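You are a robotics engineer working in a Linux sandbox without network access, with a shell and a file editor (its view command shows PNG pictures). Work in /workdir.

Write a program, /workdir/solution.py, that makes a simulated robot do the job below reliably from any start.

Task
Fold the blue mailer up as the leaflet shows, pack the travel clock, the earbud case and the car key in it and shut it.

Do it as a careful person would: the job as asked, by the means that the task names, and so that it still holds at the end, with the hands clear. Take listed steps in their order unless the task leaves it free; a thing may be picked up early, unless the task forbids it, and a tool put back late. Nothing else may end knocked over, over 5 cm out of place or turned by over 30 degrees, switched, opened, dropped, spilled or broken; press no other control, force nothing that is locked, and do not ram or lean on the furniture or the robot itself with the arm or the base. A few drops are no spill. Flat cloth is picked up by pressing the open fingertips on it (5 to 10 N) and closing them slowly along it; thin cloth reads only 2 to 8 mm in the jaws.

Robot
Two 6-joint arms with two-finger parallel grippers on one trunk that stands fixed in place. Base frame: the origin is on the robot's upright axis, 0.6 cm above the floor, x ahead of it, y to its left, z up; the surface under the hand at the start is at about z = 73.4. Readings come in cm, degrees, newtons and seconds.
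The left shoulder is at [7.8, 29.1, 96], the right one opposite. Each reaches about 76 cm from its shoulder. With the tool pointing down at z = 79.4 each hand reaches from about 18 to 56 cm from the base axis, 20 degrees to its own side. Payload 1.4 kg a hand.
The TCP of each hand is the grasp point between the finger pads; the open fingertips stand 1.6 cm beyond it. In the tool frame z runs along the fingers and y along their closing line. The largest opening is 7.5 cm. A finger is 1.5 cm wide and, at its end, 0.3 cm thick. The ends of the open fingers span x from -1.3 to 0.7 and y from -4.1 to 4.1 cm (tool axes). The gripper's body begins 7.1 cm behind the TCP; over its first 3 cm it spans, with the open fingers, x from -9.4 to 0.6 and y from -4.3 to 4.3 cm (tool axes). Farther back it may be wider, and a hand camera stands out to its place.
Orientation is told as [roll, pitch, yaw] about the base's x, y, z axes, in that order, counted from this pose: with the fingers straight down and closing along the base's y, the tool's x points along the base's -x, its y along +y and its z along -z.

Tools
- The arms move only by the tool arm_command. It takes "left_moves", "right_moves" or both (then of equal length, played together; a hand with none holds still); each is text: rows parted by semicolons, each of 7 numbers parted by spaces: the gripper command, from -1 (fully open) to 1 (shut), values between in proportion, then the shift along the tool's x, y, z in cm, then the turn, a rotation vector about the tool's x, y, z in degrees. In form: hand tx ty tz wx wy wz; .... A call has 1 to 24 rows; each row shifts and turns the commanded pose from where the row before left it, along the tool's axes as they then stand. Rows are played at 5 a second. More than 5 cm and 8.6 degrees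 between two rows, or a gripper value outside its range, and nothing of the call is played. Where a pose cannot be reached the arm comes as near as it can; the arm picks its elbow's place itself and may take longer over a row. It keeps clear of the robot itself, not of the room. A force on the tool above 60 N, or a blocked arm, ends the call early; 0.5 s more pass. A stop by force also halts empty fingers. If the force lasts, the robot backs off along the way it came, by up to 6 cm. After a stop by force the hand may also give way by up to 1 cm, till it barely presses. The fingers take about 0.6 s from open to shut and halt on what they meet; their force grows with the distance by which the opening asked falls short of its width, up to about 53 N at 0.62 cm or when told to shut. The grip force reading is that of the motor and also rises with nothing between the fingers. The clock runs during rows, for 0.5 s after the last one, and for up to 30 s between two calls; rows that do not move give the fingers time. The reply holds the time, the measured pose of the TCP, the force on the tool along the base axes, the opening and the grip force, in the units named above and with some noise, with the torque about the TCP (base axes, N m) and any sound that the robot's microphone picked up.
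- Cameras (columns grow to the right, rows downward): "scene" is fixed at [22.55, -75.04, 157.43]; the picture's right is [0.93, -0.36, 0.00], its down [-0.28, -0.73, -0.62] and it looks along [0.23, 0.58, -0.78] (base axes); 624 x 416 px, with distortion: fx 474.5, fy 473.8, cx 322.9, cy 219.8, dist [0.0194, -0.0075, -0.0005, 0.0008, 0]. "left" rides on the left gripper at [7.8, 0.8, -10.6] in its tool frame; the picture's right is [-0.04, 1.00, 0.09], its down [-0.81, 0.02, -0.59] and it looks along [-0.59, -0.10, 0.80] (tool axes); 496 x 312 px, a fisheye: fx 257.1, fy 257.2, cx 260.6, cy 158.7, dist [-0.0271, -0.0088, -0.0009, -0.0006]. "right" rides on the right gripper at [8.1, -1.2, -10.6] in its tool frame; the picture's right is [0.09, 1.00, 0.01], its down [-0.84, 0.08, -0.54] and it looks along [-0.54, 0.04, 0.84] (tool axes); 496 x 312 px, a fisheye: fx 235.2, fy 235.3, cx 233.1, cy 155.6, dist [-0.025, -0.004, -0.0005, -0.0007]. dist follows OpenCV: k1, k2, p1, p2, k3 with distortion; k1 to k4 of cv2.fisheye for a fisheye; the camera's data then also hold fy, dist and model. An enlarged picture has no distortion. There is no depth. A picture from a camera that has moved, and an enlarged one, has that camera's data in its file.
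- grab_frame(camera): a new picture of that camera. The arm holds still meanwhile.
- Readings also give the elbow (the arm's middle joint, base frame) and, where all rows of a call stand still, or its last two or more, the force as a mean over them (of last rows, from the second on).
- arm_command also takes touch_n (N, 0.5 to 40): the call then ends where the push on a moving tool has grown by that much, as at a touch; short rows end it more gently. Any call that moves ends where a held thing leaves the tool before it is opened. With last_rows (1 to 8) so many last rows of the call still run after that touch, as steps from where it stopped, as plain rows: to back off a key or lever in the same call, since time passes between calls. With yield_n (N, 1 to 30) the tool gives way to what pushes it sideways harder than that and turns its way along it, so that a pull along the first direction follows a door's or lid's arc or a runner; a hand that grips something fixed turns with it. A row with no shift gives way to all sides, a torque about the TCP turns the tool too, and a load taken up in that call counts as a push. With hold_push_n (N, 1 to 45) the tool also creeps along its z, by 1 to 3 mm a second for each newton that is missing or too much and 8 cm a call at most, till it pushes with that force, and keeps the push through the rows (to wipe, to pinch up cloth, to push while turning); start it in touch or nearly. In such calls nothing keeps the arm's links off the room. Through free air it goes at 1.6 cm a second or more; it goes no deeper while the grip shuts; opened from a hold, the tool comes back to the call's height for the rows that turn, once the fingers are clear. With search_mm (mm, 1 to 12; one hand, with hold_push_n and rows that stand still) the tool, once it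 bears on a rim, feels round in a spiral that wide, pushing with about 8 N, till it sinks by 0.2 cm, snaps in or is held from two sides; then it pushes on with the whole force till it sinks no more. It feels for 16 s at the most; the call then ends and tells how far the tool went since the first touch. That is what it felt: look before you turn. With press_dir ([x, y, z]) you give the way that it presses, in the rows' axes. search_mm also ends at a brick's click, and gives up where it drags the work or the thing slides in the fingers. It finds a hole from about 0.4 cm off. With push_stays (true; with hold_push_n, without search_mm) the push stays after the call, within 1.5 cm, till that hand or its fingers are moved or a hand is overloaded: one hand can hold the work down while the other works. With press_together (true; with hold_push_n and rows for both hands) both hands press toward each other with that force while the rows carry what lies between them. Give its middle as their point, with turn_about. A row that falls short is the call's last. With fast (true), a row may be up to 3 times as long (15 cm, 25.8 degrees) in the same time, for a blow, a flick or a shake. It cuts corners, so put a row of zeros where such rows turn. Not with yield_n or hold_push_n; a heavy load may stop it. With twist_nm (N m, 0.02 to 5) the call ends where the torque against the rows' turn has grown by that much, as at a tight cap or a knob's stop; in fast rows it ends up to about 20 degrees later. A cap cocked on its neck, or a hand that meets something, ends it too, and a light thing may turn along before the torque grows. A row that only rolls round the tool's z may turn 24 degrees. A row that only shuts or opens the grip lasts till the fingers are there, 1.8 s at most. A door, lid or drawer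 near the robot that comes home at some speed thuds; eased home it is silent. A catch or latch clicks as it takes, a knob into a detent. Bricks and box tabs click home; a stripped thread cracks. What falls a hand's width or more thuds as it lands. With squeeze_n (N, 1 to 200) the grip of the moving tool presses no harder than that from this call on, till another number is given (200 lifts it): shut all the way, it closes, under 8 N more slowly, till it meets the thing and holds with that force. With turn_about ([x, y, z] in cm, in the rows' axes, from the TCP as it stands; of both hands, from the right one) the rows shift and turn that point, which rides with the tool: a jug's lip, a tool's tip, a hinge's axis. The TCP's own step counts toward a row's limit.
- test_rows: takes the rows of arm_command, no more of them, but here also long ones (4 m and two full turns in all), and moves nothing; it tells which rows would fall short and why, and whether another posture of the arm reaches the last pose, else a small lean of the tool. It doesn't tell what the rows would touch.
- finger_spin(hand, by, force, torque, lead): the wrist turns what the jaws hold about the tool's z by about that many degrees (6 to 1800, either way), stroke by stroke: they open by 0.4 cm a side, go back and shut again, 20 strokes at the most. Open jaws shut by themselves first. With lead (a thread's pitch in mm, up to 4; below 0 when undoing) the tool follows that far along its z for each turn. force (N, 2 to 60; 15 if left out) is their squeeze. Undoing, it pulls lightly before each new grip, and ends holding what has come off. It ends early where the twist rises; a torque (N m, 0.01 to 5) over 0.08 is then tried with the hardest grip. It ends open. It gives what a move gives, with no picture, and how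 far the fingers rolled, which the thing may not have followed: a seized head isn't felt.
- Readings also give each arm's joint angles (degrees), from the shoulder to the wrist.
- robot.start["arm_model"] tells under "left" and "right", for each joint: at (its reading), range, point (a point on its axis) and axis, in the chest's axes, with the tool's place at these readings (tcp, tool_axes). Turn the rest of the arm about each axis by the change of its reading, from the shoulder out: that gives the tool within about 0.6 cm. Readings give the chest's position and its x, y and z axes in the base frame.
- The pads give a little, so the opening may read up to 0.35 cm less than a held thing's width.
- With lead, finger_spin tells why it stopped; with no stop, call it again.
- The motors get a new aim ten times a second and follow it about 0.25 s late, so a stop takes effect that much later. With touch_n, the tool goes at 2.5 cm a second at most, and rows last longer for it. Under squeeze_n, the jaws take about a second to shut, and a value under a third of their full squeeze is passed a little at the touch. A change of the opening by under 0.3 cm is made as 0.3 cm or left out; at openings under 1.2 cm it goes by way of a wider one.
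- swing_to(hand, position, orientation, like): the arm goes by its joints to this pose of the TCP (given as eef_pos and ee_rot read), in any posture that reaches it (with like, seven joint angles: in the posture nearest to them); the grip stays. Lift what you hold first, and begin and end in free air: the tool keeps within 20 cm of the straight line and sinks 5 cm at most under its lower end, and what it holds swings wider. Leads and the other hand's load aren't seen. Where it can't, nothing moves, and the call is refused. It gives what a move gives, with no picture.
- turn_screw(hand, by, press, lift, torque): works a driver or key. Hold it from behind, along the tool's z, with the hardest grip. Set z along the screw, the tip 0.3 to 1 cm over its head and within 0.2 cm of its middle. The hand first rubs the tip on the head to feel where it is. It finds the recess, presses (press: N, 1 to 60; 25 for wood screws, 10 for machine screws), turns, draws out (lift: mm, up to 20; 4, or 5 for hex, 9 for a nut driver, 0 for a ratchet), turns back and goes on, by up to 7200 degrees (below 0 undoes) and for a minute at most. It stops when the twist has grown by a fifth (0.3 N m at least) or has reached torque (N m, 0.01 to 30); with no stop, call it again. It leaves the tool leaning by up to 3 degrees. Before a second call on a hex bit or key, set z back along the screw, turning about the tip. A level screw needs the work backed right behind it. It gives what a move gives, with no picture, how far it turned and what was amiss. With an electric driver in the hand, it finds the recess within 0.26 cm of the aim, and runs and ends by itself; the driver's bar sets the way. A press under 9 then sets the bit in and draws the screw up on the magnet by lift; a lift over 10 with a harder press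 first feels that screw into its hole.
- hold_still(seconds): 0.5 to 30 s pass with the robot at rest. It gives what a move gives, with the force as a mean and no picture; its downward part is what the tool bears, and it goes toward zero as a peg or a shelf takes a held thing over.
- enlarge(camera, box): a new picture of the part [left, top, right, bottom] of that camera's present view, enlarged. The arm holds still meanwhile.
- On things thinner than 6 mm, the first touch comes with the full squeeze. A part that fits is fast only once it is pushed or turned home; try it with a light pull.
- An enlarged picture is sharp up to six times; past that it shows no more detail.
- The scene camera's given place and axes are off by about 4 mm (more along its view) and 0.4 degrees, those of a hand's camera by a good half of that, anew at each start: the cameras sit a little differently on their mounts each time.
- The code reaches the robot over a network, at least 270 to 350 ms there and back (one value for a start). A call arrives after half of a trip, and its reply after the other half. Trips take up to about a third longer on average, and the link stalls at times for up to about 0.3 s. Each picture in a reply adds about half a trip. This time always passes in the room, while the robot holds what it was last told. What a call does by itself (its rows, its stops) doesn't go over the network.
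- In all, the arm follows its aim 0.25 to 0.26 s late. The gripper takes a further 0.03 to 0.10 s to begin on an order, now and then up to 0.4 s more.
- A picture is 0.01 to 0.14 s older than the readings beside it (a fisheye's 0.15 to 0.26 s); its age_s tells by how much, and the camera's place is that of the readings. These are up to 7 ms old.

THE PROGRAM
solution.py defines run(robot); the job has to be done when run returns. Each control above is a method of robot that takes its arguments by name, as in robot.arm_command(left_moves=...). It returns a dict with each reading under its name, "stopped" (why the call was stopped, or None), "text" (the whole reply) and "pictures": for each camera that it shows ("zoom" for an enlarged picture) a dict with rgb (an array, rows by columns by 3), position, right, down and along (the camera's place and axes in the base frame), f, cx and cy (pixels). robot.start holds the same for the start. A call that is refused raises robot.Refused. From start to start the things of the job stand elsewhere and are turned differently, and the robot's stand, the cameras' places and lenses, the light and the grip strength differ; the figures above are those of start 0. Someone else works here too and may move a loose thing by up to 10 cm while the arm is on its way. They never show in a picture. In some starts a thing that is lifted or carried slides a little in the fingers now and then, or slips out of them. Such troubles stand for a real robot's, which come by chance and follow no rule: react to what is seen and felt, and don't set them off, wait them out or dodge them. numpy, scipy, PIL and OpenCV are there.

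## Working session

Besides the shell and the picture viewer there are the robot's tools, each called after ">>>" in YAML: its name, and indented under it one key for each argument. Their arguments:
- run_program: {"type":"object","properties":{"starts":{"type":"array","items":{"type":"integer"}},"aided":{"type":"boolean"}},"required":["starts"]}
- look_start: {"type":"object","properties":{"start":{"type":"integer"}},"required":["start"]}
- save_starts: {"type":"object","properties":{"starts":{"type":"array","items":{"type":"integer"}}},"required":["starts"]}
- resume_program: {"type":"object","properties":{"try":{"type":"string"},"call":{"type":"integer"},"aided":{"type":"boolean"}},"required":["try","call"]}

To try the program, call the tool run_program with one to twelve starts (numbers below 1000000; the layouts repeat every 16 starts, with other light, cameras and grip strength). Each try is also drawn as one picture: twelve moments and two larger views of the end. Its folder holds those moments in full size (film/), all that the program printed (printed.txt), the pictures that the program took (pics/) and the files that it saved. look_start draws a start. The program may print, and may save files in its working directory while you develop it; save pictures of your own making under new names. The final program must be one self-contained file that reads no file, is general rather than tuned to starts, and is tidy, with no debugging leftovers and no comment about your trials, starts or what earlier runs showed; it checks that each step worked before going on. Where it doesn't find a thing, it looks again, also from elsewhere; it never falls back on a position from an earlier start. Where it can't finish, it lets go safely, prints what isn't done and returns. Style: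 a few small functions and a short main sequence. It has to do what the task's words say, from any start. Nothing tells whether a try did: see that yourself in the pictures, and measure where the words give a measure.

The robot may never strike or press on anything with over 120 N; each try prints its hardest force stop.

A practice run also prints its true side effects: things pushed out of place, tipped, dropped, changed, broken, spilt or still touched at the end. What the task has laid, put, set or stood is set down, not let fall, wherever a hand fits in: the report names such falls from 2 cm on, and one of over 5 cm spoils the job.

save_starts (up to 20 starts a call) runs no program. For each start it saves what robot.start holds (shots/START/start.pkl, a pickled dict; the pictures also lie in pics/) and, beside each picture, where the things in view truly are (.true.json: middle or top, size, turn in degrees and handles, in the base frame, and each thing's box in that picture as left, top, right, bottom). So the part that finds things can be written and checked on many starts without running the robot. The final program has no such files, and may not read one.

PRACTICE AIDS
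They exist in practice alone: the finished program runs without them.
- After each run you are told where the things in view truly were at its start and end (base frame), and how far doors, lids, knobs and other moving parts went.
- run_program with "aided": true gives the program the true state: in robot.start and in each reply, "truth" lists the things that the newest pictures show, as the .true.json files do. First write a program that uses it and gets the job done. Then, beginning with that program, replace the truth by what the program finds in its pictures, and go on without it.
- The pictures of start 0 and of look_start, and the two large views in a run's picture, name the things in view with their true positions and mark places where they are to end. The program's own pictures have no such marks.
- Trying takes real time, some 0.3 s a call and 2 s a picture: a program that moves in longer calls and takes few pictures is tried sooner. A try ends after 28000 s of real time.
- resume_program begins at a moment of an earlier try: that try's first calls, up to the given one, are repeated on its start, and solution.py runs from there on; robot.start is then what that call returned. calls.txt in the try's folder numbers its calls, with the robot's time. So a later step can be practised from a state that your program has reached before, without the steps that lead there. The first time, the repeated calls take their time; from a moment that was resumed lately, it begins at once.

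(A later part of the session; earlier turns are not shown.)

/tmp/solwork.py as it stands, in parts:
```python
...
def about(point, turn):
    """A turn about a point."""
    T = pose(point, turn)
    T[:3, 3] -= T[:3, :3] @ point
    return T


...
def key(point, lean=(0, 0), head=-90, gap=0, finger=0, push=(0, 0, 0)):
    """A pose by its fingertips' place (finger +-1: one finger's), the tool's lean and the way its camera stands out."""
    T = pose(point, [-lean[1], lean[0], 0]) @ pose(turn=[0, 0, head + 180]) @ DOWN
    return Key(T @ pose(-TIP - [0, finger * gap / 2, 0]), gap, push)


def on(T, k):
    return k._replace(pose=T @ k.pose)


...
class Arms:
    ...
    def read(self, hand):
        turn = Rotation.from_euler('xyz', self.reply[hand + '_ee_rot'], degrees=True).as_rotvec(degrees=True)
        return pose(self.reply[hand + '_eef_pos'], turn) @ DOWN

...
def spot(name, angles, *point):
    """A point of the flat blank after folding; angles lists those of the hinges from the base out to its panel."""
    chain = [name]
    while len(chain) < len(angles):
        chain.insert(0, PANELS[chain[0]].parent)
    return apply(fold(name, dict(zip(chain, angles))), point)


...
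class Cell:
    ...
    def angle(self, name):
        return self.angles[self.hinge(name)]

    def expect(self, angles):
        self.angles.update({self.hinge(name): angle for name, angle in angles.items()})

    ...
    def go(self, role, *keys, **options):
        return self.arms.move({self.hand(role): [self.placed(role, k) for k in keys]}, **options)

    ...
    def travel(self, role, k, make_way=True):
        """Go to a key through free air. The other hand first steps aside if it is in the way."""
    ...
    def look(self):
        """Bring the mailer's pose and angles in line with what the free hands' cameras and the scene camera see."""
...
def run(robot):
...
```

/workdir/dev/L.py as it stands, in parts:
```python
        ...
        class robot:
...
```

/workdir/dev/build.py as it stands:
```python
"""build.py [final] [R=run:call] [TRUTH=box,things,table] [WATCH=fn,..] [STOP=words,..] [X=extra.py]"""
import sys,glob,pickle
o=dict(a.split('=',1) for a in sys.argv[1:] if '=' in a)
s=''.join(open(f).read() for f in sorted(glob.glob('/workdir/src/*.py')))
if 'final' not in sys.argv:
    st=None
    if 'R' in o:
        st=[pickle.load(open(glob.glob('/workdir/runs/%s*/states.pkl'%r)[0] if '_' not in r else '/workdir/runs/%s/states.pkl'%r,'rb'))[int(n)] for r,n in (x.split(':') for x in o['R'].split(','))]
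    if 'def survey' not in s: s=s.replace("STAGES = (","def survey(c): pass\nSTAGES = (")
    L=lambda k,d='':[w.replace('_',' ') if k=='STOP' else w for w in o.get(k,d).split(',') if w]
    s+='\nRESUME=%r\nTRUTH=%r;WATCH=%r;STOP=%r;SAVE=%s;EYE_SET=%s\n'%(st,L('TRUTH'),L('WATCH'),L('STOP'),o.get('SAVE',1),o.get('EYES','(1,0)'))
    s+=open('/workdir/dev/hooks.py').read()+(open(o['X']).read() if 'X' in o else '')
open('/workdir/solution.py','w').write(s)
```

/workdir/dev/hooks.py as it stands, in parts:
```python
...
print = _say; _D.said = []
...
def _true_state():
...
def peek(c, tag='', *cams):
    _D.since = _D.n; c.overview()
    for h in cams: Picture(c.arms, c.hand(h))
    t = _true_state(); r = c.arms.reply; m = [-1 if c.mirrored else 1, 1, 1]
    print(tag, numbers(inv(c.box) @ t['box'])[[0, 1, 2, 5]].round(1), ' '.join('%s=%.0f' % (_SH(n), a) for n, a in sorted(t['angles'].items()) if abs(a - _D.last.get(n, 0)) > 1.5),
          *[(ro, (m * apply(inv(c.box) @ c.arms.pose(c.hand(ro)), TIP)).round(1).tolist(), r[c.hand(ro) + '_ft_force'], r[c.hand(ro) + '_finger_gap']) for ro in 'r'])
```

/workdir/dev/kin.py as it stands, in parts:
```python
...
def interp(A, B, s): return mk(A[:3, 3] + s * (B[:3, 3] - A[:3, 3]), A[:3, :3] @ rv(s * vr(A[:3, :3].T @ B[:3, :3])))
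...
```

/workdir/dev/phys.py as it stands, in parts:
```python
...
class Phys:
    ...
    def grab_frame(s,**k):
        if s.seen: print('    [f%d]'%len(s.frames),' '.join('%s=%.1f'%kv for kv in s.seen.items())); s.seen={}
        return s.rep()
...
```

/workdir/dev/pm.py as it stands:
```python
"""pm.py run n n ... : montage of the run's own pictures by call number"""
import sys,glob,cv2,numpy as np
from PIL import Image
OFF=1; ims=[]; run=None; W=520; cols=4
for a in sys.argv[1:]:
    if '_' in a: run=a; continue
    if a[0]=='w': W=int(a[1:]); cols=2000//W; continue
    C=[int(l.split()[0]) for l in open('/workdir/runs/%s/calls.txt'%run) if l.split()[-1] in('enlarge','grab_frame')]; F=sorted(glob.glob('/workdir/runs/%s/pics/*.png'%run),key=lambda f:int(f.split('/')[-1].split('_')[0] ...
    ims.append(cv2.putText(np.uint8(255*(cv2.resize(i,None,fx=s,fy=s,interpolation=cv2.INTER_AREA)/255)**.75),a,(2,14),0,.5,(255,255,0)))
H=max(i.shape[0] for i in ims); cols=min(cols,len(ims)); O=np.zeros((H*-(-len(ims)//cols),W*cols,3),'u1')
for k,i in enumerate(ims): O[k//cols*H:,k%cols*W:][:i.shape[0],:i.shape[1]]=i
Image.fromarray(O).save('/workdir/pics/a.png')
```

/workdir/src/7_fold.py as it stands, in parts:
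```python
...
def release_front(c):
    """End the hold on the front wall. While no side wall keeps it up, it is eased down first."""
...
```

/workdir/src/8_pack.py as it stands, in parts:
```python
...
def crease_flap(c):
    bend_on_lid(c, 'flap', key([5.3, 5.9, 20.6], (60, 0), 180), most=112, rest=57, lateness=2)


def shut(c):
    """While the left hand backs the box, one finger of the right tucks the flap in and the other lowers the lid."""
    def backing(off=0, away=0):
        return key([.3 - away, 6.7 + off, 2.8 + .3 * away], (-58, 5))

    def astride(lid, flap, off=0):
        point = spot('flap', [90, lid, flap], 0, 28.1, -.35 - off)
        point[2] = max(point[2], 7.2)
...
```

```bash
cd /workdir; cat > dev/before_shut.py <<'E'
"""the last hand picture before the first closing move of each try of a batch; prints the number of closing moves"""
import sys,glob,subprocess
args=[]
for d in sorted(glob.glob('/workdir/runs/%s_*'%sys.argv[1]),key=lambda d:int(d.split('start')[1])):
    L=[l.split() for l in open(d+'/calls.txt')]; P=[int(l[0]) for l in L if l[-1]!='arm_command']
    gaps=[(a,b-a) for a,b in zip(P,P[1:]) if b-a>22 and a>len(L)-230]
    print(d.split('/')[-1],gaps); args+=[d.split('/')[-1],str(gaps[0][0]-1)]
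subprocess.run(['python3','/workdir/dev/pm.py','w400']+args)
E
python3 dev/before_shut.py 114; cp pics/a.png pics/b.png; grep "grab_frame\|enlarge" runs/114_start79/calls.txt | tail -25 | awk '{printf "%s:%s ", $1, substr($4,1,1)}'
```

```text
114_start76 [(740, 28)]
114_start78 [(715, 28)]
114_start79 [(831, 30), (868, 29)]
114_start83 [(737, 29)]
114_start84 [(803, 29)]
114_start85 [(865, 28)]
114_start86 [(739, 29)]
114_start87 [(885, 28)]
114_start88 [(727, 28)]
114_start89 [(714, 28)]
114_start90 [(703, 29)]
114_start91 [(809, 28)]
791:g 792:e 802:g 804:g 806:g 807:e 816:g 818:g 820:g 821:e 824:g 826:g 828:g 830:g 831:e 861:g 863:g 865:g 867:g 868:e 897:g 899:g 901:g 903:g 904:e 
```

View /workdir/pics/b.png

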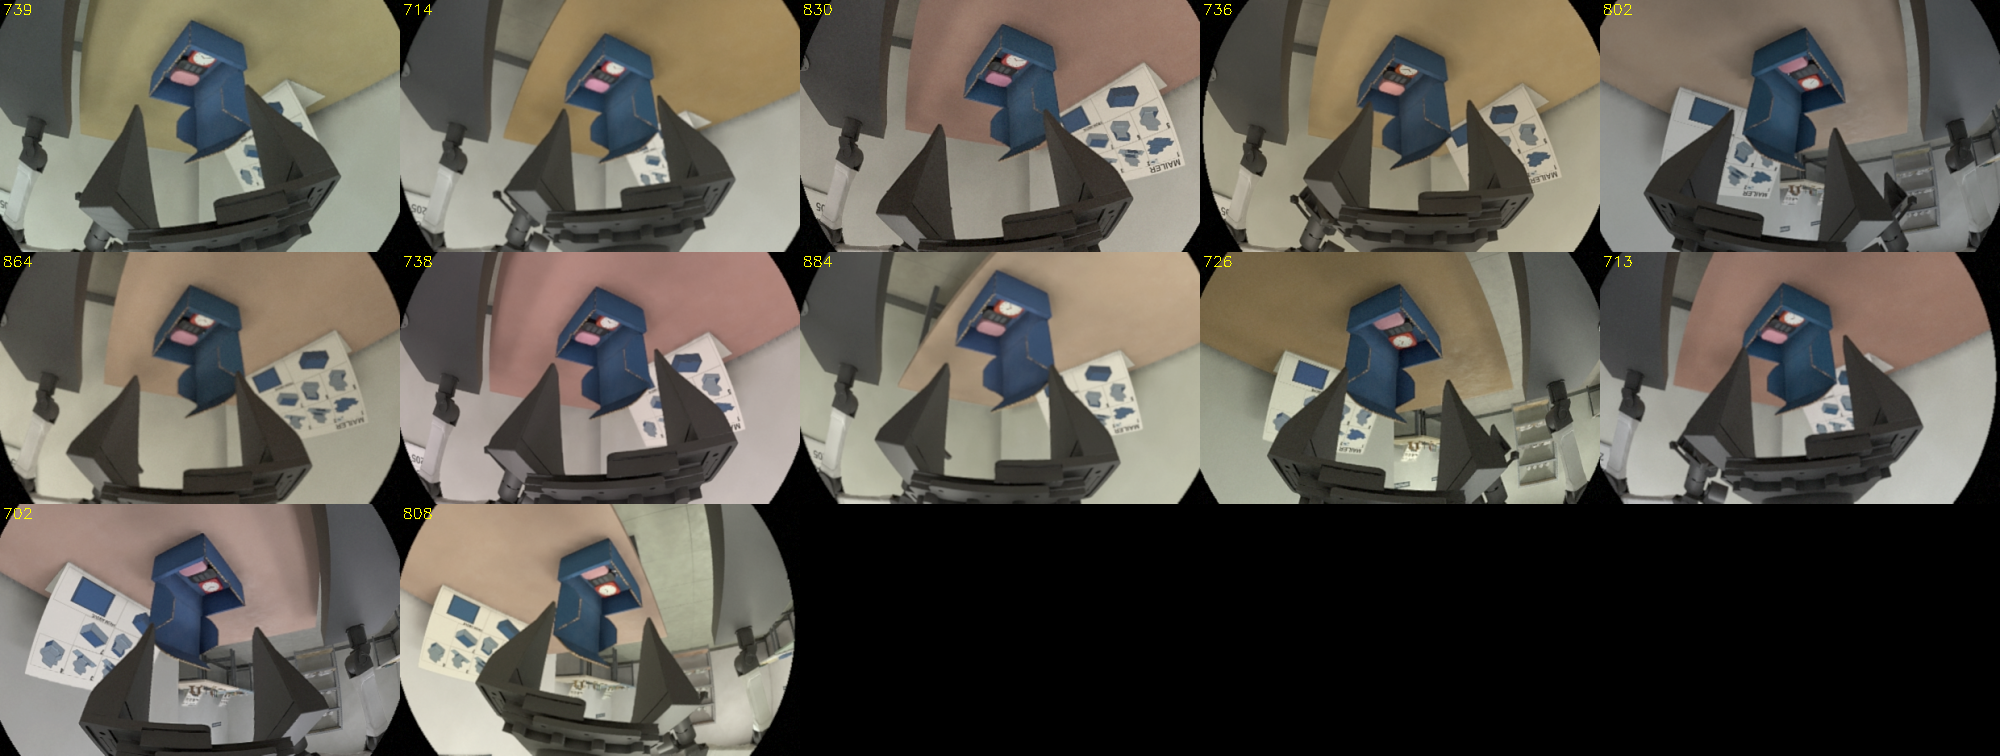

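```bash
cd /workdir; python3 dev/pm.py w400 114_start79 824 826 828 830 831 861 863 865 867 868 897 899 901 903 904; sed -n '831,862p' runs/114_start79/calls.txt | awk '{printf "%s:%.1f ", $1, $2-p; p=$2}'; echo; sed -n '740,769p' runs/114_start76/calls.txt | awk '{printf "%s:%.1f ", $1, $2-p; p=$2}'
```

```text
831:1605.7 832:5.4 833:1.9 834:3.2 835:3.8 836:1.1 837:1.1 838:1.8 839:1.6 840:1.1 841:1.8 842:1.1 843:1.5 844:1.1 845:1.1 846:1.2 847:1.1 848:1.1 849:1.0 850:1.2 851:1.0 852:1.2 853:1.7 854:1.7 855:1.6 856:1.3 857:1.6 858:1.9 859:1.7 860:2.3 861:0.4 862:2.2 
740:1420.3 741:4.6 742:1.9 743:2.9 744:2.4 745:1.1 746:2.0 747:1.0 748:1.6 749:1.0 750:1.6 751:1.0 752:1.0 753:1.1 754:1.0 755:1.1 756:1.1 757:1.1 758:1.1 759:1.5 760:1.5 761:1.3 762:1.3 763:1.7 764:1.5 765:1.6 766:1.7 767:2.2 768:0.4 769:2.0 
```

View /workdir/pics/a.png

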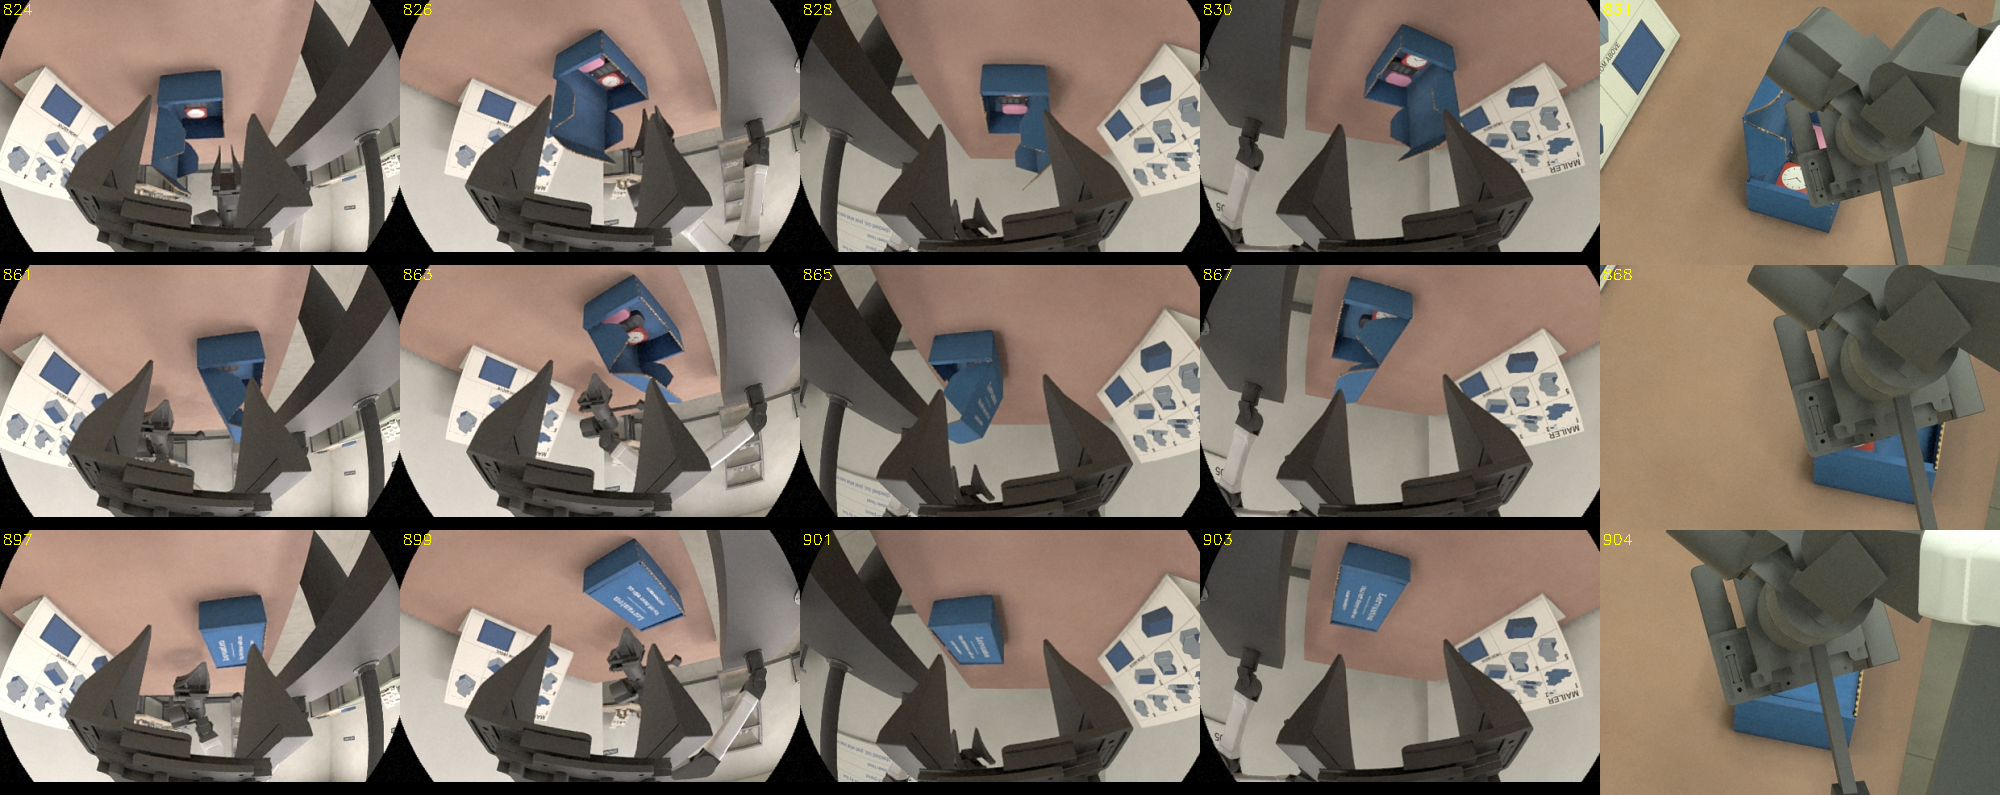

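```bash
cd /workdir; cat > solution.py <<'E'
def run(robot):
    r = robot.start
    print([(h, r[h + '_eef_pos'], r[h + '_ee_rot'], r[h + '_ft_force'], r[h + '_finger_gap']) for h in ('left', 'right')])
    for cam in ('left', 'right'):
        robot.grab_frame(camera=cam)
    robot.enlarge(camera='scene', box=[200, 100, 440, 300])
    raise SystemExit('probe only')
E
```

```text
(no output)
```

>>> resume_program:
  try: "114_start79"
  call: 835
  aided: true

```text
start 79: the program crashed; ended at 1622 s after 3 calls; force stops 0; side effects: lp box lid is still touched; picture: runs/115_start79/film.png
truly, at the start (base frame, cm): blue mailer middle [30.6, 3.0, 73.8], turned -88.0 degrees; travel clock middle [55.2, -21.8, 74.6], turned -13.0 degrees; blue mailer inside top [31.0, 3.0, 74.0], turned -88.0 degrees; earbud case middle [46.9, 23.8, 74.7], turned -118.0 degrees; car key middle [37.6, 34.8, 74.5], turned 159.0 degrees; blue mailer right front ear middle [22.0, -9.4, 73.8], turned to -0.0 degrees (shut 90.0, open 0.0); blue mailer front wall middle [21.6, 2.7, 73.8], turned to 0.0 degrees (shut 90.0, open 0.0); blue mailer right outer wall middle [31.0, -10.0, 73.8], turned to -0.0 degrees (shut 90.0, open 0.0); blue mailer left outer wall middle [30.2, 16.0, 73.8], turned to -0.0 degrees (shut 90.0, open 0.0); blue mailer left wall top middle [30.1, 19.4, 73.8], turned to 0.0 degrees (shut 90.0, open 0.0); blue mailer right wall top middle [31.1, -13.5, 73.8], turned to 0.0 degrees (shut 90.0, open 0.0); blue mailer left inner wall middle [30.0, 22.9, 73.8], turned to 0.0 degrees (shut 90.0, open 0.0); blue mailer left front ear middle [21.3, 14.8, 73.8], turned to -0.0 degrees (shut 90.0, open 0.0); blue mailer right back ear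 middle [39.9, -8.9, 73.8], turned to 0.0 degrees (shut 90.0, open 0.0); blue mailer left back ear middle [39.1, 15.4, 73.8], turned to 0.0 degrees (shut 90.0, open 0.0); blue mailer right inner wall middle [31.2, -16.9, 73.8], turned to 0.0 degrees (shut 90.0, open 0.0)
truly, at the end (base frame, cm): blue mailer middle [39.1, 0.3, 73.8], turned -89.0 degrees; travel clock middle [40.1, 4.1, 74.9], turned 1.0 degrees; blue mailer inside top [39.5, 0.3, 74.0], turned -89.0 degrees; earbud case middle [40.3, -4.4, 75.0], turned -88.0 degrees; car key middle [39.6, -0.4, 74.8], turned 92.0 degrees; blue mailer back wall middle [45.0, 0.5, 77.0], turned to 91.2 degrees (shut 90.0, open 0.0); blue mailer tuck flap middle [39.5, 0.3, 92.3], turned to 51.7 degrees (shut 90.0, open 0.0); blue mailer lid middle [43.5, 0.4, 85.7], turned to 13.3 degrees (shut 90.0, open 0.0); blue mailer right lid wing middle [41.4, -8.2, 85.2], turned to 92.0 degrees (shut 90.0, open 0.0); blue mailer left lid wing middle [41.0, 9.0, 85.2], turned to 91.8 degrees (shut 90.0, open 0.0); blue mailer left inner wall middle [38.9, 9.5, 77.1], turned to 98.5 degrees (shut 90.0, open 0.0); blue mailer right wall top middle [39.4, -9.2, 80.2], turned to 81.0 degrees (shut 90.0, open 0.0); blue mailer left outer wall middle [38.9, 10.2, 77.0], turned to 89.6 degrees (shut 90.0, open 0.0); blue mailer left wall top middle [38.9, 9.8, 80.2], turned to 80.8 degrees (shut 90.0, open 0.0); blue mailer right inner wall middle [39.4, -8.8, 77.1], turned to 98.2 degrees (shut 90.0, open 0.0); blue mailer front wall middle [33.2, 0.2, 76.9], turned to 89.4 degrees (shut 90.0, open 0.0)
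truly, parts that move: blue mailer right front ear turns from 90 (shut) to 0 (open) degrees: -0 at the start, -0 to 166.1 on the way, 89.5 at the end; blue mailer front wall turns from 90 (shut) to 0 (open) degrees: 0 at the start, 0 to 90.5 on the way, 89.4 at the end; blue mailer right outer wall turns from 90 (shut) to 0 (open) degrees: -0 at the start, -0 to 90.4 on the way, 89.6 at the end; blue mailer left outer wall turns from 90 (shut) to 0 (open) degrees: -0 at the start, -0 to 90.4 on the way, 89.6 at the end; blue mailer left wall top turns from 90 (shut) to 0 (open) degrees: 0 at the start, -1.9 to 90.7 on the way, 80.8 at the end; blue mailer right wall top turns from 90 (shut) to 0 (open) degrees: 0 at the start, -1.8 to 89.9 on the way, 81 at the end; blue mailer left inner wall turns from 90 (shut) to 0 (open) degrees: 0 at the start, 0 to 109.5 on the way, 98.5 at the end; blue mailer left front ear turns from 90 (shut) to 0 (open) degrees: -0 at the start, -0 to 166.2 on the way, 89.5 at the end
[('left', [48.41, 2.17, 77.44], [-59.6, 6.4, -0.5], [2.2, -1.1, -1.1], 0.0), ('right', [39.45, -1.39, 88.74], [5.2, -28.0, 89.4], [-1.3, -0.8, 0.9], 7.12)]
probe only
```

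```bash
cd /workdir; python3 - <<'E'
import glob,numpy as np
from PIL import Image
F=sorted(glob.glob('runs/115_start79/pics/*.png'),key=lambda f:int(f.split('/')[-1].split('_')[0]))[-3:]
print(F)
ims=[Image.open(f).convert('RGB') for f in F]; ims=[i.resize((int(i.width*420/i.height),420)) for i in ims]
Image.fromarray(np.uint8(255*(np.hstack([np.array(i) for i in ims])/255)**.7)).save('pics/a.png')
E
grep -h -A4 "STEP shut" runs/*/detail.txt | grep "shut r" | awk 'NR%2==1' | tail -12 | cut -c1-140
```

```text
['runs/115_start79/pics/900_left.png', 'runs/115_start79/pics/901_right.png', 'runs/115_start79/pics/902_zoom.png']
#741 shut r tip [-0.3 -2.2 14.4] lag [ 0.4  0.3  0.5  1.4 -1.1  0.3] F [-0.4, 0.6, 2.3] gap 7.29  | [ 0.  -0.4  0.  -0.4] t0 B=91 flap=62 li
#832 shut r tip [-0.2 -2.3 14. ] lag [ 0.3  0.2  0.2  0.7 -0.9  0.2] F [1.3, -0.1, 1.6] gap 7.19  | [-0.1 -0.8  0.   2.7] t0 B=91 flap=68 li
#742 shut r tip [-0.2 -2.  14.2] lag [ 0.5 -0.3  0.4 -1.3 -1.1 -0.1] F [1.2, -0.1, 1.4] gap 7.31  | [-0.  -0.2  0.   0.2] t0 flap=63 lid=44
#844 shut r tip [-0.4 -2.3 14.5] lag [ 0.3  0.4  0.6  1.5 -0.8  0.2] F [0.9, 0.5, 1.6] gap 7.2  | [-0.1 -0.9  0.  -0.7] t0 B=91 flap=68 i+=1
#684 shut r tip [-0.2 -2.2 13.9] lag [ 0.4 -0.2  0.2 -0.5 -1.  -0.1] F [0.9, 0.6, 1.6] gap 7.2 
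#694 shut r tip [-0.3 -2.1 14.3] lag [ 0.5  0.2  0.4  1.1 -0.8 -0. ] F [1.1, 1.0, 1.3] gap 7.3 
#689 shut r tip [-0.4 -2.1 14.3] lag [ 0.4 -0.4  0.4 -1.3 -1.  -0.1] F [1.0, -1.5, 2.9] gap 7.19 
#715 shut r tip [-0.2 -2.1 14.2] lag [ 0.5  0.2  0.4  0.8 -1.3  0.1] F [0.5, 0.3, 1.9] gap 7.24 
#707 shut r tip [-0.1 -2.  14.3] lag [ 0.5  0.1  0.3  1.1 -1.   0.1] F [-1.7, -0.7, 1.5] gap 7.18 
#810 shut r tip [-0.2 -2.2 14.3] lag [ 0.4  0.2  0.4  0.9 -0.8  0.2] F [-0.9, -1.3, 1.8] gap 7.2 
#794 shut r tip [-0.2 -2.3 14.4] lag [ 0.2  0.2  0.5  0.8 -0.4  0.2] F [-2.2, -1.2, 0.5] gap 7.18  | [ 0.  -0.2  0.  -0.4] t0 flap=65 i-=96 
#813 shut r tip [-0.2 -2.3 14.2] lag [ 0.3 -0.2  0.4 -1.4 -0.8 -0.4] F [1.5, -0.3, 1.7] gap 7.18 
```

View /workdir/pics/a.png

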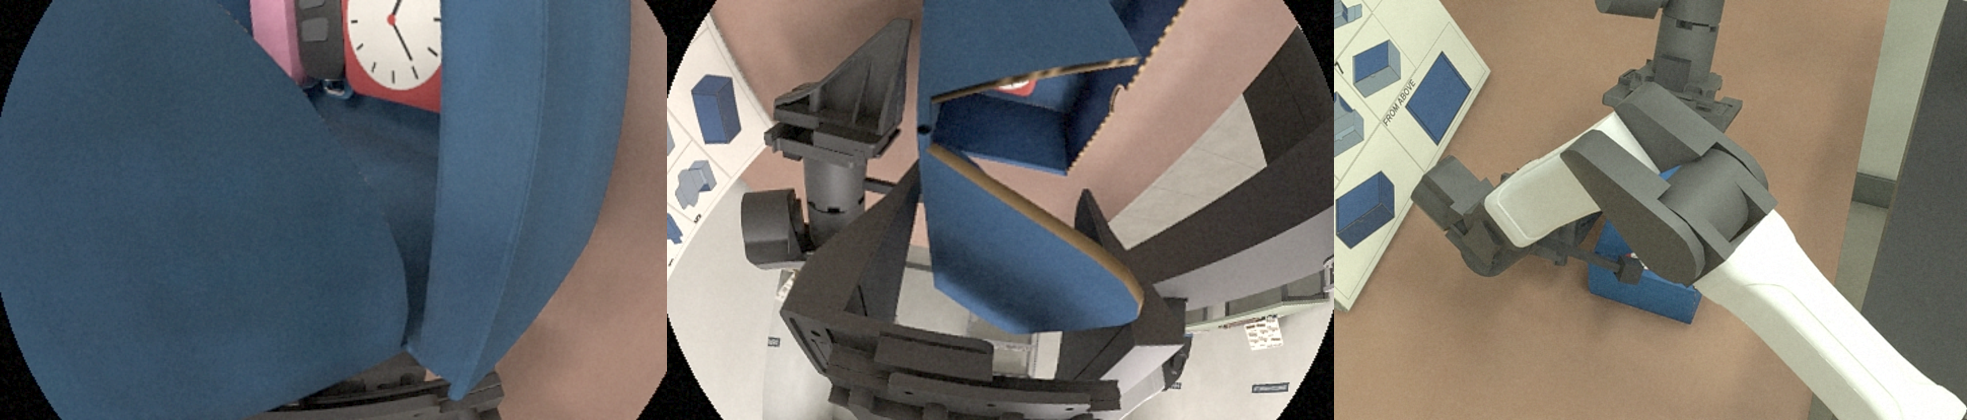

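```bash
cd /workdir/dev; sed -n '/^def release_front/,/^def /p' ../src/7_fold.py; cat > /tmp/x.py <<'E'

def main(c):
    def astride(lid, flap, off=0):
        point = spot('flap', [90, lid, flap], 0, np.interp(lid, [10, 42], [R0, 28.1]), -.35 - off)
        point[2] = max(point[2], 7.2)
        span = spot('lid', [90, lid], 0, 20.1, -.2) - point
        roll = min(np.interp(lid, [0, 60], [-10, 8]), -np.degrees(np.arctan2(span[2], span[1])))
        k = key(point, (np.interp(lid, [0, 50], [45, 25]), 0), 0, min(7.4, np.linalg.norm(span)), 1)
        return on(about(point, [-roll, 0, 0]), k)
    for i, (R0, dl, df) in enumerate(((26.6,6,0),(28.1,6,0),(28.1,3,-8),(26.6,3,-8),(26.6,0,0),(26.6,-5,0),(28.1,0,0))):
        if i:
            c.look(); crease_flap(c); c.look(); release_front(c)
        t=_true_state()['angles']
        print('TRIAL', R0, dl, df, 'est', [round(c.angle(n)) for n in ('back','lid','flap')], 'true', [t.get(n) for n in ('back','lid','flap')])
        lid, flap = c.angle('lid')+dl, c.angle('flap')+df
        c.travel('r', astride(lid, flap, 2.5))
        c.go('r', *[astride(*angles) for angles in np.linspace((lid, flap), (42, flap + 10), 8)])
        peek(c,'TRIAL ->')
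        c.go('r', *[astride(l, 55, 2) for l in (35,25,15,5)], astride(5,55,5))
        c.expect({'lid':18})
E
python3 build.py R=109_start73:788 SAVE=0 X=/tmp/x.py && python3 -c "import ast;ast.parse(open('/workdir/solution.py').read());print('ok')"
```

```text
def release_front(c):
    """End the hold on the front wall. While no side wall keeps it up, it is eased down first."""
    for hand in HANDS:
        if c.held[hand] == 'mailer':
            if max(c.angle('outer+'), c.angle('outer-')) < 80:
                c.go(hand, *[on(about(apply(c.box, [0, -5.9, 0]), a * c.box[:3, 0]), c.grasp)
                             for a in np.linspace(0, 32, 5)])
                c.expect({'front': 52})
            c.let_go(hand)
            c.look()


def hold_front(c, force=4):
ok
```

>>> resume_program:
  try: "109_start73"
  call: 788
  aided: true

```text
start 73: the program ran to its end; ended at 1491 s after 15 calls; force stops 0; side effects: none; picture: runs/116_start73/film.png
truly, at the start (base frame, cm): blue mailer middle [45.7, -8.9, 74.5], turned -32.0 degrees; travel clock middle [33.7, 18.9, 75.3], turned 125.0 degrees; blue mailer inside top [45.9, -8.6, 74.7], turned -32.0 degrees; earbud case middle [45.5, 25.3, 75.5], turned 83.0 degrees; car key middle [28.8, -40.8, 75.2], turned -50.0 degrees; blue mailer left inner wall middle [28.9, 1.7, 74.5], turned to 0.0 degrees (shut 90.0, open 0.0); blue mailer left back ear middle [40.2, 5.1, 74.5], turned to 0.0 degrees (shut 90.0, open 0.0); blue mailer left wall top middle [31.8, -0.1, 74.5], turned to 0.0 degrees (shut 90.0, open 0.0); blue mailer left lid wing middle [46.0, 12.2, 74.5], turned to 0.0 degrees (shut 90.0, open 0.0); blue mailer left outer wall middle [34.7, -2.0, 74.5], turned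 to -0.0 degrees (shut 90.0, open 0.0); blue mailer left front ear middle [30.7, -10.0, 74.5], turned to -0.0 degrees (shut 90.0, open 0.0); blue mailer front wall middle [40.9, -16.5, 74.5], turned to 0.0 degrees (shut 90.0, open 0.0); blue mailer back wall middle [50.6, -1.2, 74.5], turned to -0.0 degrees (shut 90.0, open 0.0); blue mailer lid middle [55.3, 6.3, 74.5], turned to -0.0 degrees (shut 90.0, open 0.0); blue mailer tuck flap middle [59.8, 13.5, 74.5], turned to -0.0 degrees (shut 90.0, open 0.0); blue mailer right front ear middle [51.2, -22.9, 74.5], turned to -0.0 degrees (shut 90.0, open 0.0)
truly, at the end (base frame, cm): blue mailer middle [44.1, -3.8, 74.5], turned -88.0 degrees; travel clock middle [44.6, 0.5, 75.6], turned 92.0 degrees; blue mailer inside top [44.5, -3.8, 74.7], turned -88.0 degrees; earbud case middle [44.8, -8.2, 75.8], turned 89.0 degrees; car key middle [43.9, -4.0, 75.5], turned -89.0 degrees; blue mailer left outer wall middle [43.8, 6.1, 77.7], turned to 89.6 degrees (shut 90.0, open 0.0); blue mailer left inner wall middle [43.8, 5.4, 77.8], turned to 96.2 degrees (shut 90.0, open 0.0); blue mailer left wall top middle [43.8, 5.7, 80.9], turned to 83.1 degrees (shut 90.0, open 0.0); blue mailer front wall middle [38.2, -4.0, 77.7], turned to 89.9 degrees (shut 90.0, open 0.0); blue mailer left lid wing middle [45.6, 4.8, 85.5], turned to 94.7 degrees (shut 90.0, open 0.0); blue mailer back wall middle [50.0, -3.6, 77.7], turned to 89.8 degrees (shut 90.0, open 0.0); blue mailer lid middle [48.1, -3.6, 86.2], turned to 19.6 degrees (shut 90.0, open 0.0); blue mailer tuck flap middle [43.6, -3.8, 92.6], turned to 51.0 degrees (shut 90.0, open 0.0); blue mailer right inner wall middle [44.4, -12.9, 77.8], turned to 97.4 degrees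 (shut 90.0, open 0.0); blue mailer right wall top middle [44.4, -13.3, 80.9], turned to 81.8 degrees (shut 90.0, open 0.0); blue mailer right outer wall middle [44.4, -13.6, 77.7], turned to 89.6 degrees (shut 90.0, open 0.0)
truly, parts that move: blue mailer left inner wall turns from 90 (shut) to 0 (open) degrees: 0 at the start, 0 to 101 on the way, 96.2 at the end; blue mailer left back ear turns from 90 (shut) to 0 (open) degrees: 0 at the start, -78.9 to 162.6 on the way, 89.5 at the end; blue mailer left wall top turns from 90 (shut) to 0 (open) degrees: 0 at the start, -1.2 to 98.9 on the way, 83.1 at the end; blue mailer left lid wing turns from 90 (shut) to 0 (open) degrees: 0 at the start, 0 to 172 on the way, 94.7 at the end; blue mailer left outer wall turns from 90 (shut) to 0 (open) degrees: -0 at the start, -0 to 90.4 on the way, 89.6 at the end; blue mailer left front ear turns from 90 (shut) to 0 (open) degrees: -0 at the start, -0 to 164.3 on the way, 89.5 at the end; blue mailer front wall turns from 90 (shut) to 0 (open) degrees: 0 at the start, 0 to 91.2 on the way, 89.9 at the end; blue mailer back wall turns from 90 (shut) to 0 (open) degrees: -0 at the start, -0.2 to 161.7 on the way, 89.8 at the end
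Stuck('the front wall is not in the jaws') [('bend_on_lid', 'hold_front(c, 10)'), ('hold_front', "pinch(c, 'l', 'front wall', FRONT_HOLD, c.angle('front'), 60"), ('pinch', 'c.check_grip(role, name)'), ('check_grip', "raise Stuck('the %s is not in the jaws' % what)")]
```

```bash
cd /workdir; d=$(ls -d runs/11*_start73 | tail -1); echo $d; grep -v "^start" $d/log.txt | cut -c1-190
```

```text
runs/116_start73
TRIAL 26.6 6 0 est [90, -4, 52] true [89.2, -2.1, 49.7]
TRIAL -> [ 0.  -0.1  0.  -0.8] flap=61 lid=43 t+=82 t-=83 ('r', [-0.3, -2.3, 14.2], [0.7, 0.8, 2.7], 6.98)
Stuck('the front wall is not in the jaws') [('bend_on_lid', 'hold_front(c, 10)'), ('hold_front', "pinch(c, 'l', 'front wall', FRONT_HOLD, c.angle('front'), 60"), ('pinch', 'c.check_grip(role
```

```bash
cd /workdir/dev; python3 - <<'E'
s=open('/tmp/x.py').read()
s=s.replace("def main(c):","""def backing(off=0, away=0):
    return key([.3 - away, 6.7 + off, 2.8 + .3 * away], (-58, 5))
def hold_front(c, f):
    c.travel('l', backing(2.5, 8)); c.go('l', backing(2), backing(), wait=1)
def main(c):""").replace("c.look(); crease_flap(c); c.look(); release_front(c)","c.look(); crease_flap(c); c.go('l', backing(2.5), backing(2.5, 8)); c.look()").replace("((26.6,6,0),","(")
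open('/tmp/x.py','w').write(s)
E
python3 build.py R=109_start73:788 SAVE=0 X=/tmp/x.py && python3 -c "import ast;ast.parse(open('/workdir/solution.py').read());print('ok')"
```

```text
ok
```

>>> resume_program:
  try: "109_start73"
  call: 788
  aided: true

```text
start 73: the program ran to its end; ended at 1787 s after 154 calls; force stops 0; side effects: none; picture: runs/117_start73/film.png
truly, at the start (base frame, cm): blue mailer middle [45.7, -8.9, 74.5], turned -32.0 degrees; travel clock middle [33.7, 18.9, 75.3], turned 125.0 degrees; blue mailer inside top [45.9, -8.6, 74.7], turned -32.0 degrees; earbud case middle [45.5, 25.3, 75.5], turned 83.0 degrees; car key middle [28.8, -40.8, 75.2], turned -50.0 degrees; blue mailer left inner wall middle [28.9, 1.7, 74.5], turned to 0.0 degrees (shut 90.0, open 0.0); blue mailer left back ear middle [40.2, 5.1, 74.5], turned to 0.0 degrees (shut 90.0, open 0.0); blue mailer left wall top middle [31.8, -0.1, 74.5], turned to 0.0 degrees (shut 90.0, open 0.0); blue mailer left lid wing middle [46.0, 12.2, 74.5], turned to 0.0 degrees (shut 90.0, open 0.0); blue mailer left outer wall middle [34.7, -2.0, 74.5], turned to -0.0 degrees (shut 90.0, open 0.0); blue mailer left front ear middle [30.7, -10.0, 74.5], turned to -0.0 degrees (shut 90.0, open 0.0); blue mailer front wall middle [40.9, -16.5, 74.5], turned to 0.0 degrees (shut 90.0, open 0.0); blue mailer back wall middle [50.6, -1.2, 74.5], turned to -0.0 degrees (shut 90.0, open 0.0); blue mailer lid middle [55.3, 6.3, 74.5], turned to -0.0 degrees (shut 90.0, open 0.0); blue mailer tuck flap middle [59.8, 13.5, 74.5], turned to -0.0 degrees (shut 90.0, open 0.0); blue mailer right front ear middle [51.2, -22.9, 74.5], turned to -0.0 degrees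 (shut 90.0, open 0.0)
truly, at the end (base frame, cm): blue mailer middle [41.8, 1.0, 74.5], turned -81.0 degrees; travel clock middle [42.5, 5.0, 75.6], turned 98.0 degrees; blue mailer inside top [42.2, 1.0, 74.7], turned -81.0 degrees; earbud case middle [43.4, -3.5, 75.8], turned 99.0 degrees; car key middle [42.1, 0.5, 75.5], turned -82.0 degrees; blue mailer tuck flap middle [40.6, 0.8, 91.9], turned to 58.1 degrees (shut 90.0, open 0.0); blue mailer lid middle [45.4, 1.5, 86.2], turned to 20.7 degrees (shut 90.0, open 0.0); blue mailer right lid wing middle [44.5, -7.2, 85.4], turned to 94.3 degrees (shut 90.0, open 0.0); blue mailer left lid wing middle [42.0, 9.6, 85.4], turned to 94.7 degrees (shut 90.0, open 0.0); blue mailer right wall top middle [43.3, -8.4, 80.9], turned to 81.8 degrees (shut 90.0, open 0.0); blue mailer back wall middle [47.6, 1.8, 77.7], turned to 91.2 degrees (shut 90.0, open 0.0); blue mailer left wall top middle [40.4, 10.4, 80.9], turned to 83.0 degrees (shut 90.0, open 0.0); blue mailer right inner wall middle [43.2, -8.1, 77.8], turned to 97.5 degrees (shut 90.0, open 0.0); blue mailer right outer wall middle [43.3, -8.8, 77.7], turned to 89.6 degrees (shut 90.0, open 0.0); blue mailer left outer wall middle [40.4, 10.7, 77.7], turned to 89.6 degrees (shut 90.0, open 0.0); blue mailer left inner wall middle [40.5, 10.0, 77.8], turned to 96.3 degrees (shut 90.0, open 0.0)
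truly, parts that move: blue mailer left inner wall turns from 90 (shut) to 0 (open) degrees: 0 at the start, 0 to 96.4 on the way, 96.3 at the end; blue mailer left back ear turns from 90 (shut) to 0 (open) degrees: 0 at the start, 0 to 89.5 on the way, 89.5 at the end; blue mailer left wall top turns from 90 (shut) to 0 (open) degrees: 0 at the start, 0 to 83 on the way, 83 at the end; blue mailer left lid wing turns from 90 (shut) to 0 (open) degrees: 0 at the start, 0 to 94.9 on the way, 94.7 at the end; blue mailer left outer wall turns from 90 (shut) to 0 (open) degrees: -0 at the start, -0 to 89.6 on the way, 89.6 at the end; blue mailer left front ear turns from 90 (shut) to 0 (open) degrees: -0 at the start, -0 to -0 on the way, -0 at the end; blue mailer front wall turns from 90 (shut) to 0 (open) degrees: 0 at the start, 0 to 89.9 on the way, 89.9 at the end; blue mailer back wall turns from 90 (shut) to 0 (open) degrees: -0 at the start, -0 to 91.2 on the way, 91.2 at the end
TRIAL -> [-0.1 -0.1  0.  -0.3] flap=66 i-=96 lid=45 t+=82 t-=83 ('r', [-0.2, -2.5, 13.6], [1.5, 0.1, 1.3], 6.89)
```

```bash
cd /workdir; d=$(ls -d runs/11*_start73 | tail -1); echo $d; grep -v "^start" $d/log.txt | cut -c1-190
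```

```text
runs/117_start73
TRIAL 28.1 6 0 est [90, -4, 52] true [89.2, -2.1, 49.7]
TRIAL -> [ 0.  -0.1  0.  -0.6] flap=68 i-=96 lid=40 t+=82 t-=83 ('r', [-0.3, -2.4, 14.2], [1.1, 1.2, 2.4], 7.18)
TRIAL 28.1 3 -8 est [90, -3, 56] true [89.3, -2.0, 54.6]
TRIAL -> [-0.  -0.1  0.  -0.1] i-=96 lid=26 t+=82 t-=83 ('r', [-0.3, -2.1, 14.6], [-0.5, -1.3, 1.8], 7.51)
TRIAL 26.6 3 -8 est [90, -3, 57] true [89.3, -2.1, 55.8]
TRIAL -> [-0.1 -0.1  0.  -0.2] flap=76 i-=96 lid=33 t+=82 t-=83 ('r', [-0.2, -2.5, 14.4], [-2.0, -0.9, 0.6], 7.18)
TRIAL 26.6 0 0 est [90, -2, 56] true [89.2, -2.3, 56.9]
TRIAL -> [ 0.  -0.2  0.  -0.6] flap=67 i-=96 lid=43 t+=82 t-=83 ('r', [-0.3, -2.4, 13.9], [-1.9, -1.3, 1.3], 6.98)
TRIAL 26.6 -5 0 est [88, -1, 60] true [89.2, -2.3, 57.3]
TRIAL -> [ 0.1 -0.1  0.  -0.1] flap=63 i-=96 lid=46 t+=82 t-=83 ('r', [-0.2, -2.4, 13.6], [0.0, -0.7, 1.5], 6.98)
TRIAL 28.1 0 0 est [90, -3, 60] true [89.2, -2.5, 57.5]
TRIAL -> [-0.1 -0.1  0.  -0.3] flap=66 i-=96 lid=45 t+=82 t-=83 ('r', [-0.2, -2.5, 13.6], [1.5, 0.1, 1.3], 6.89)
```

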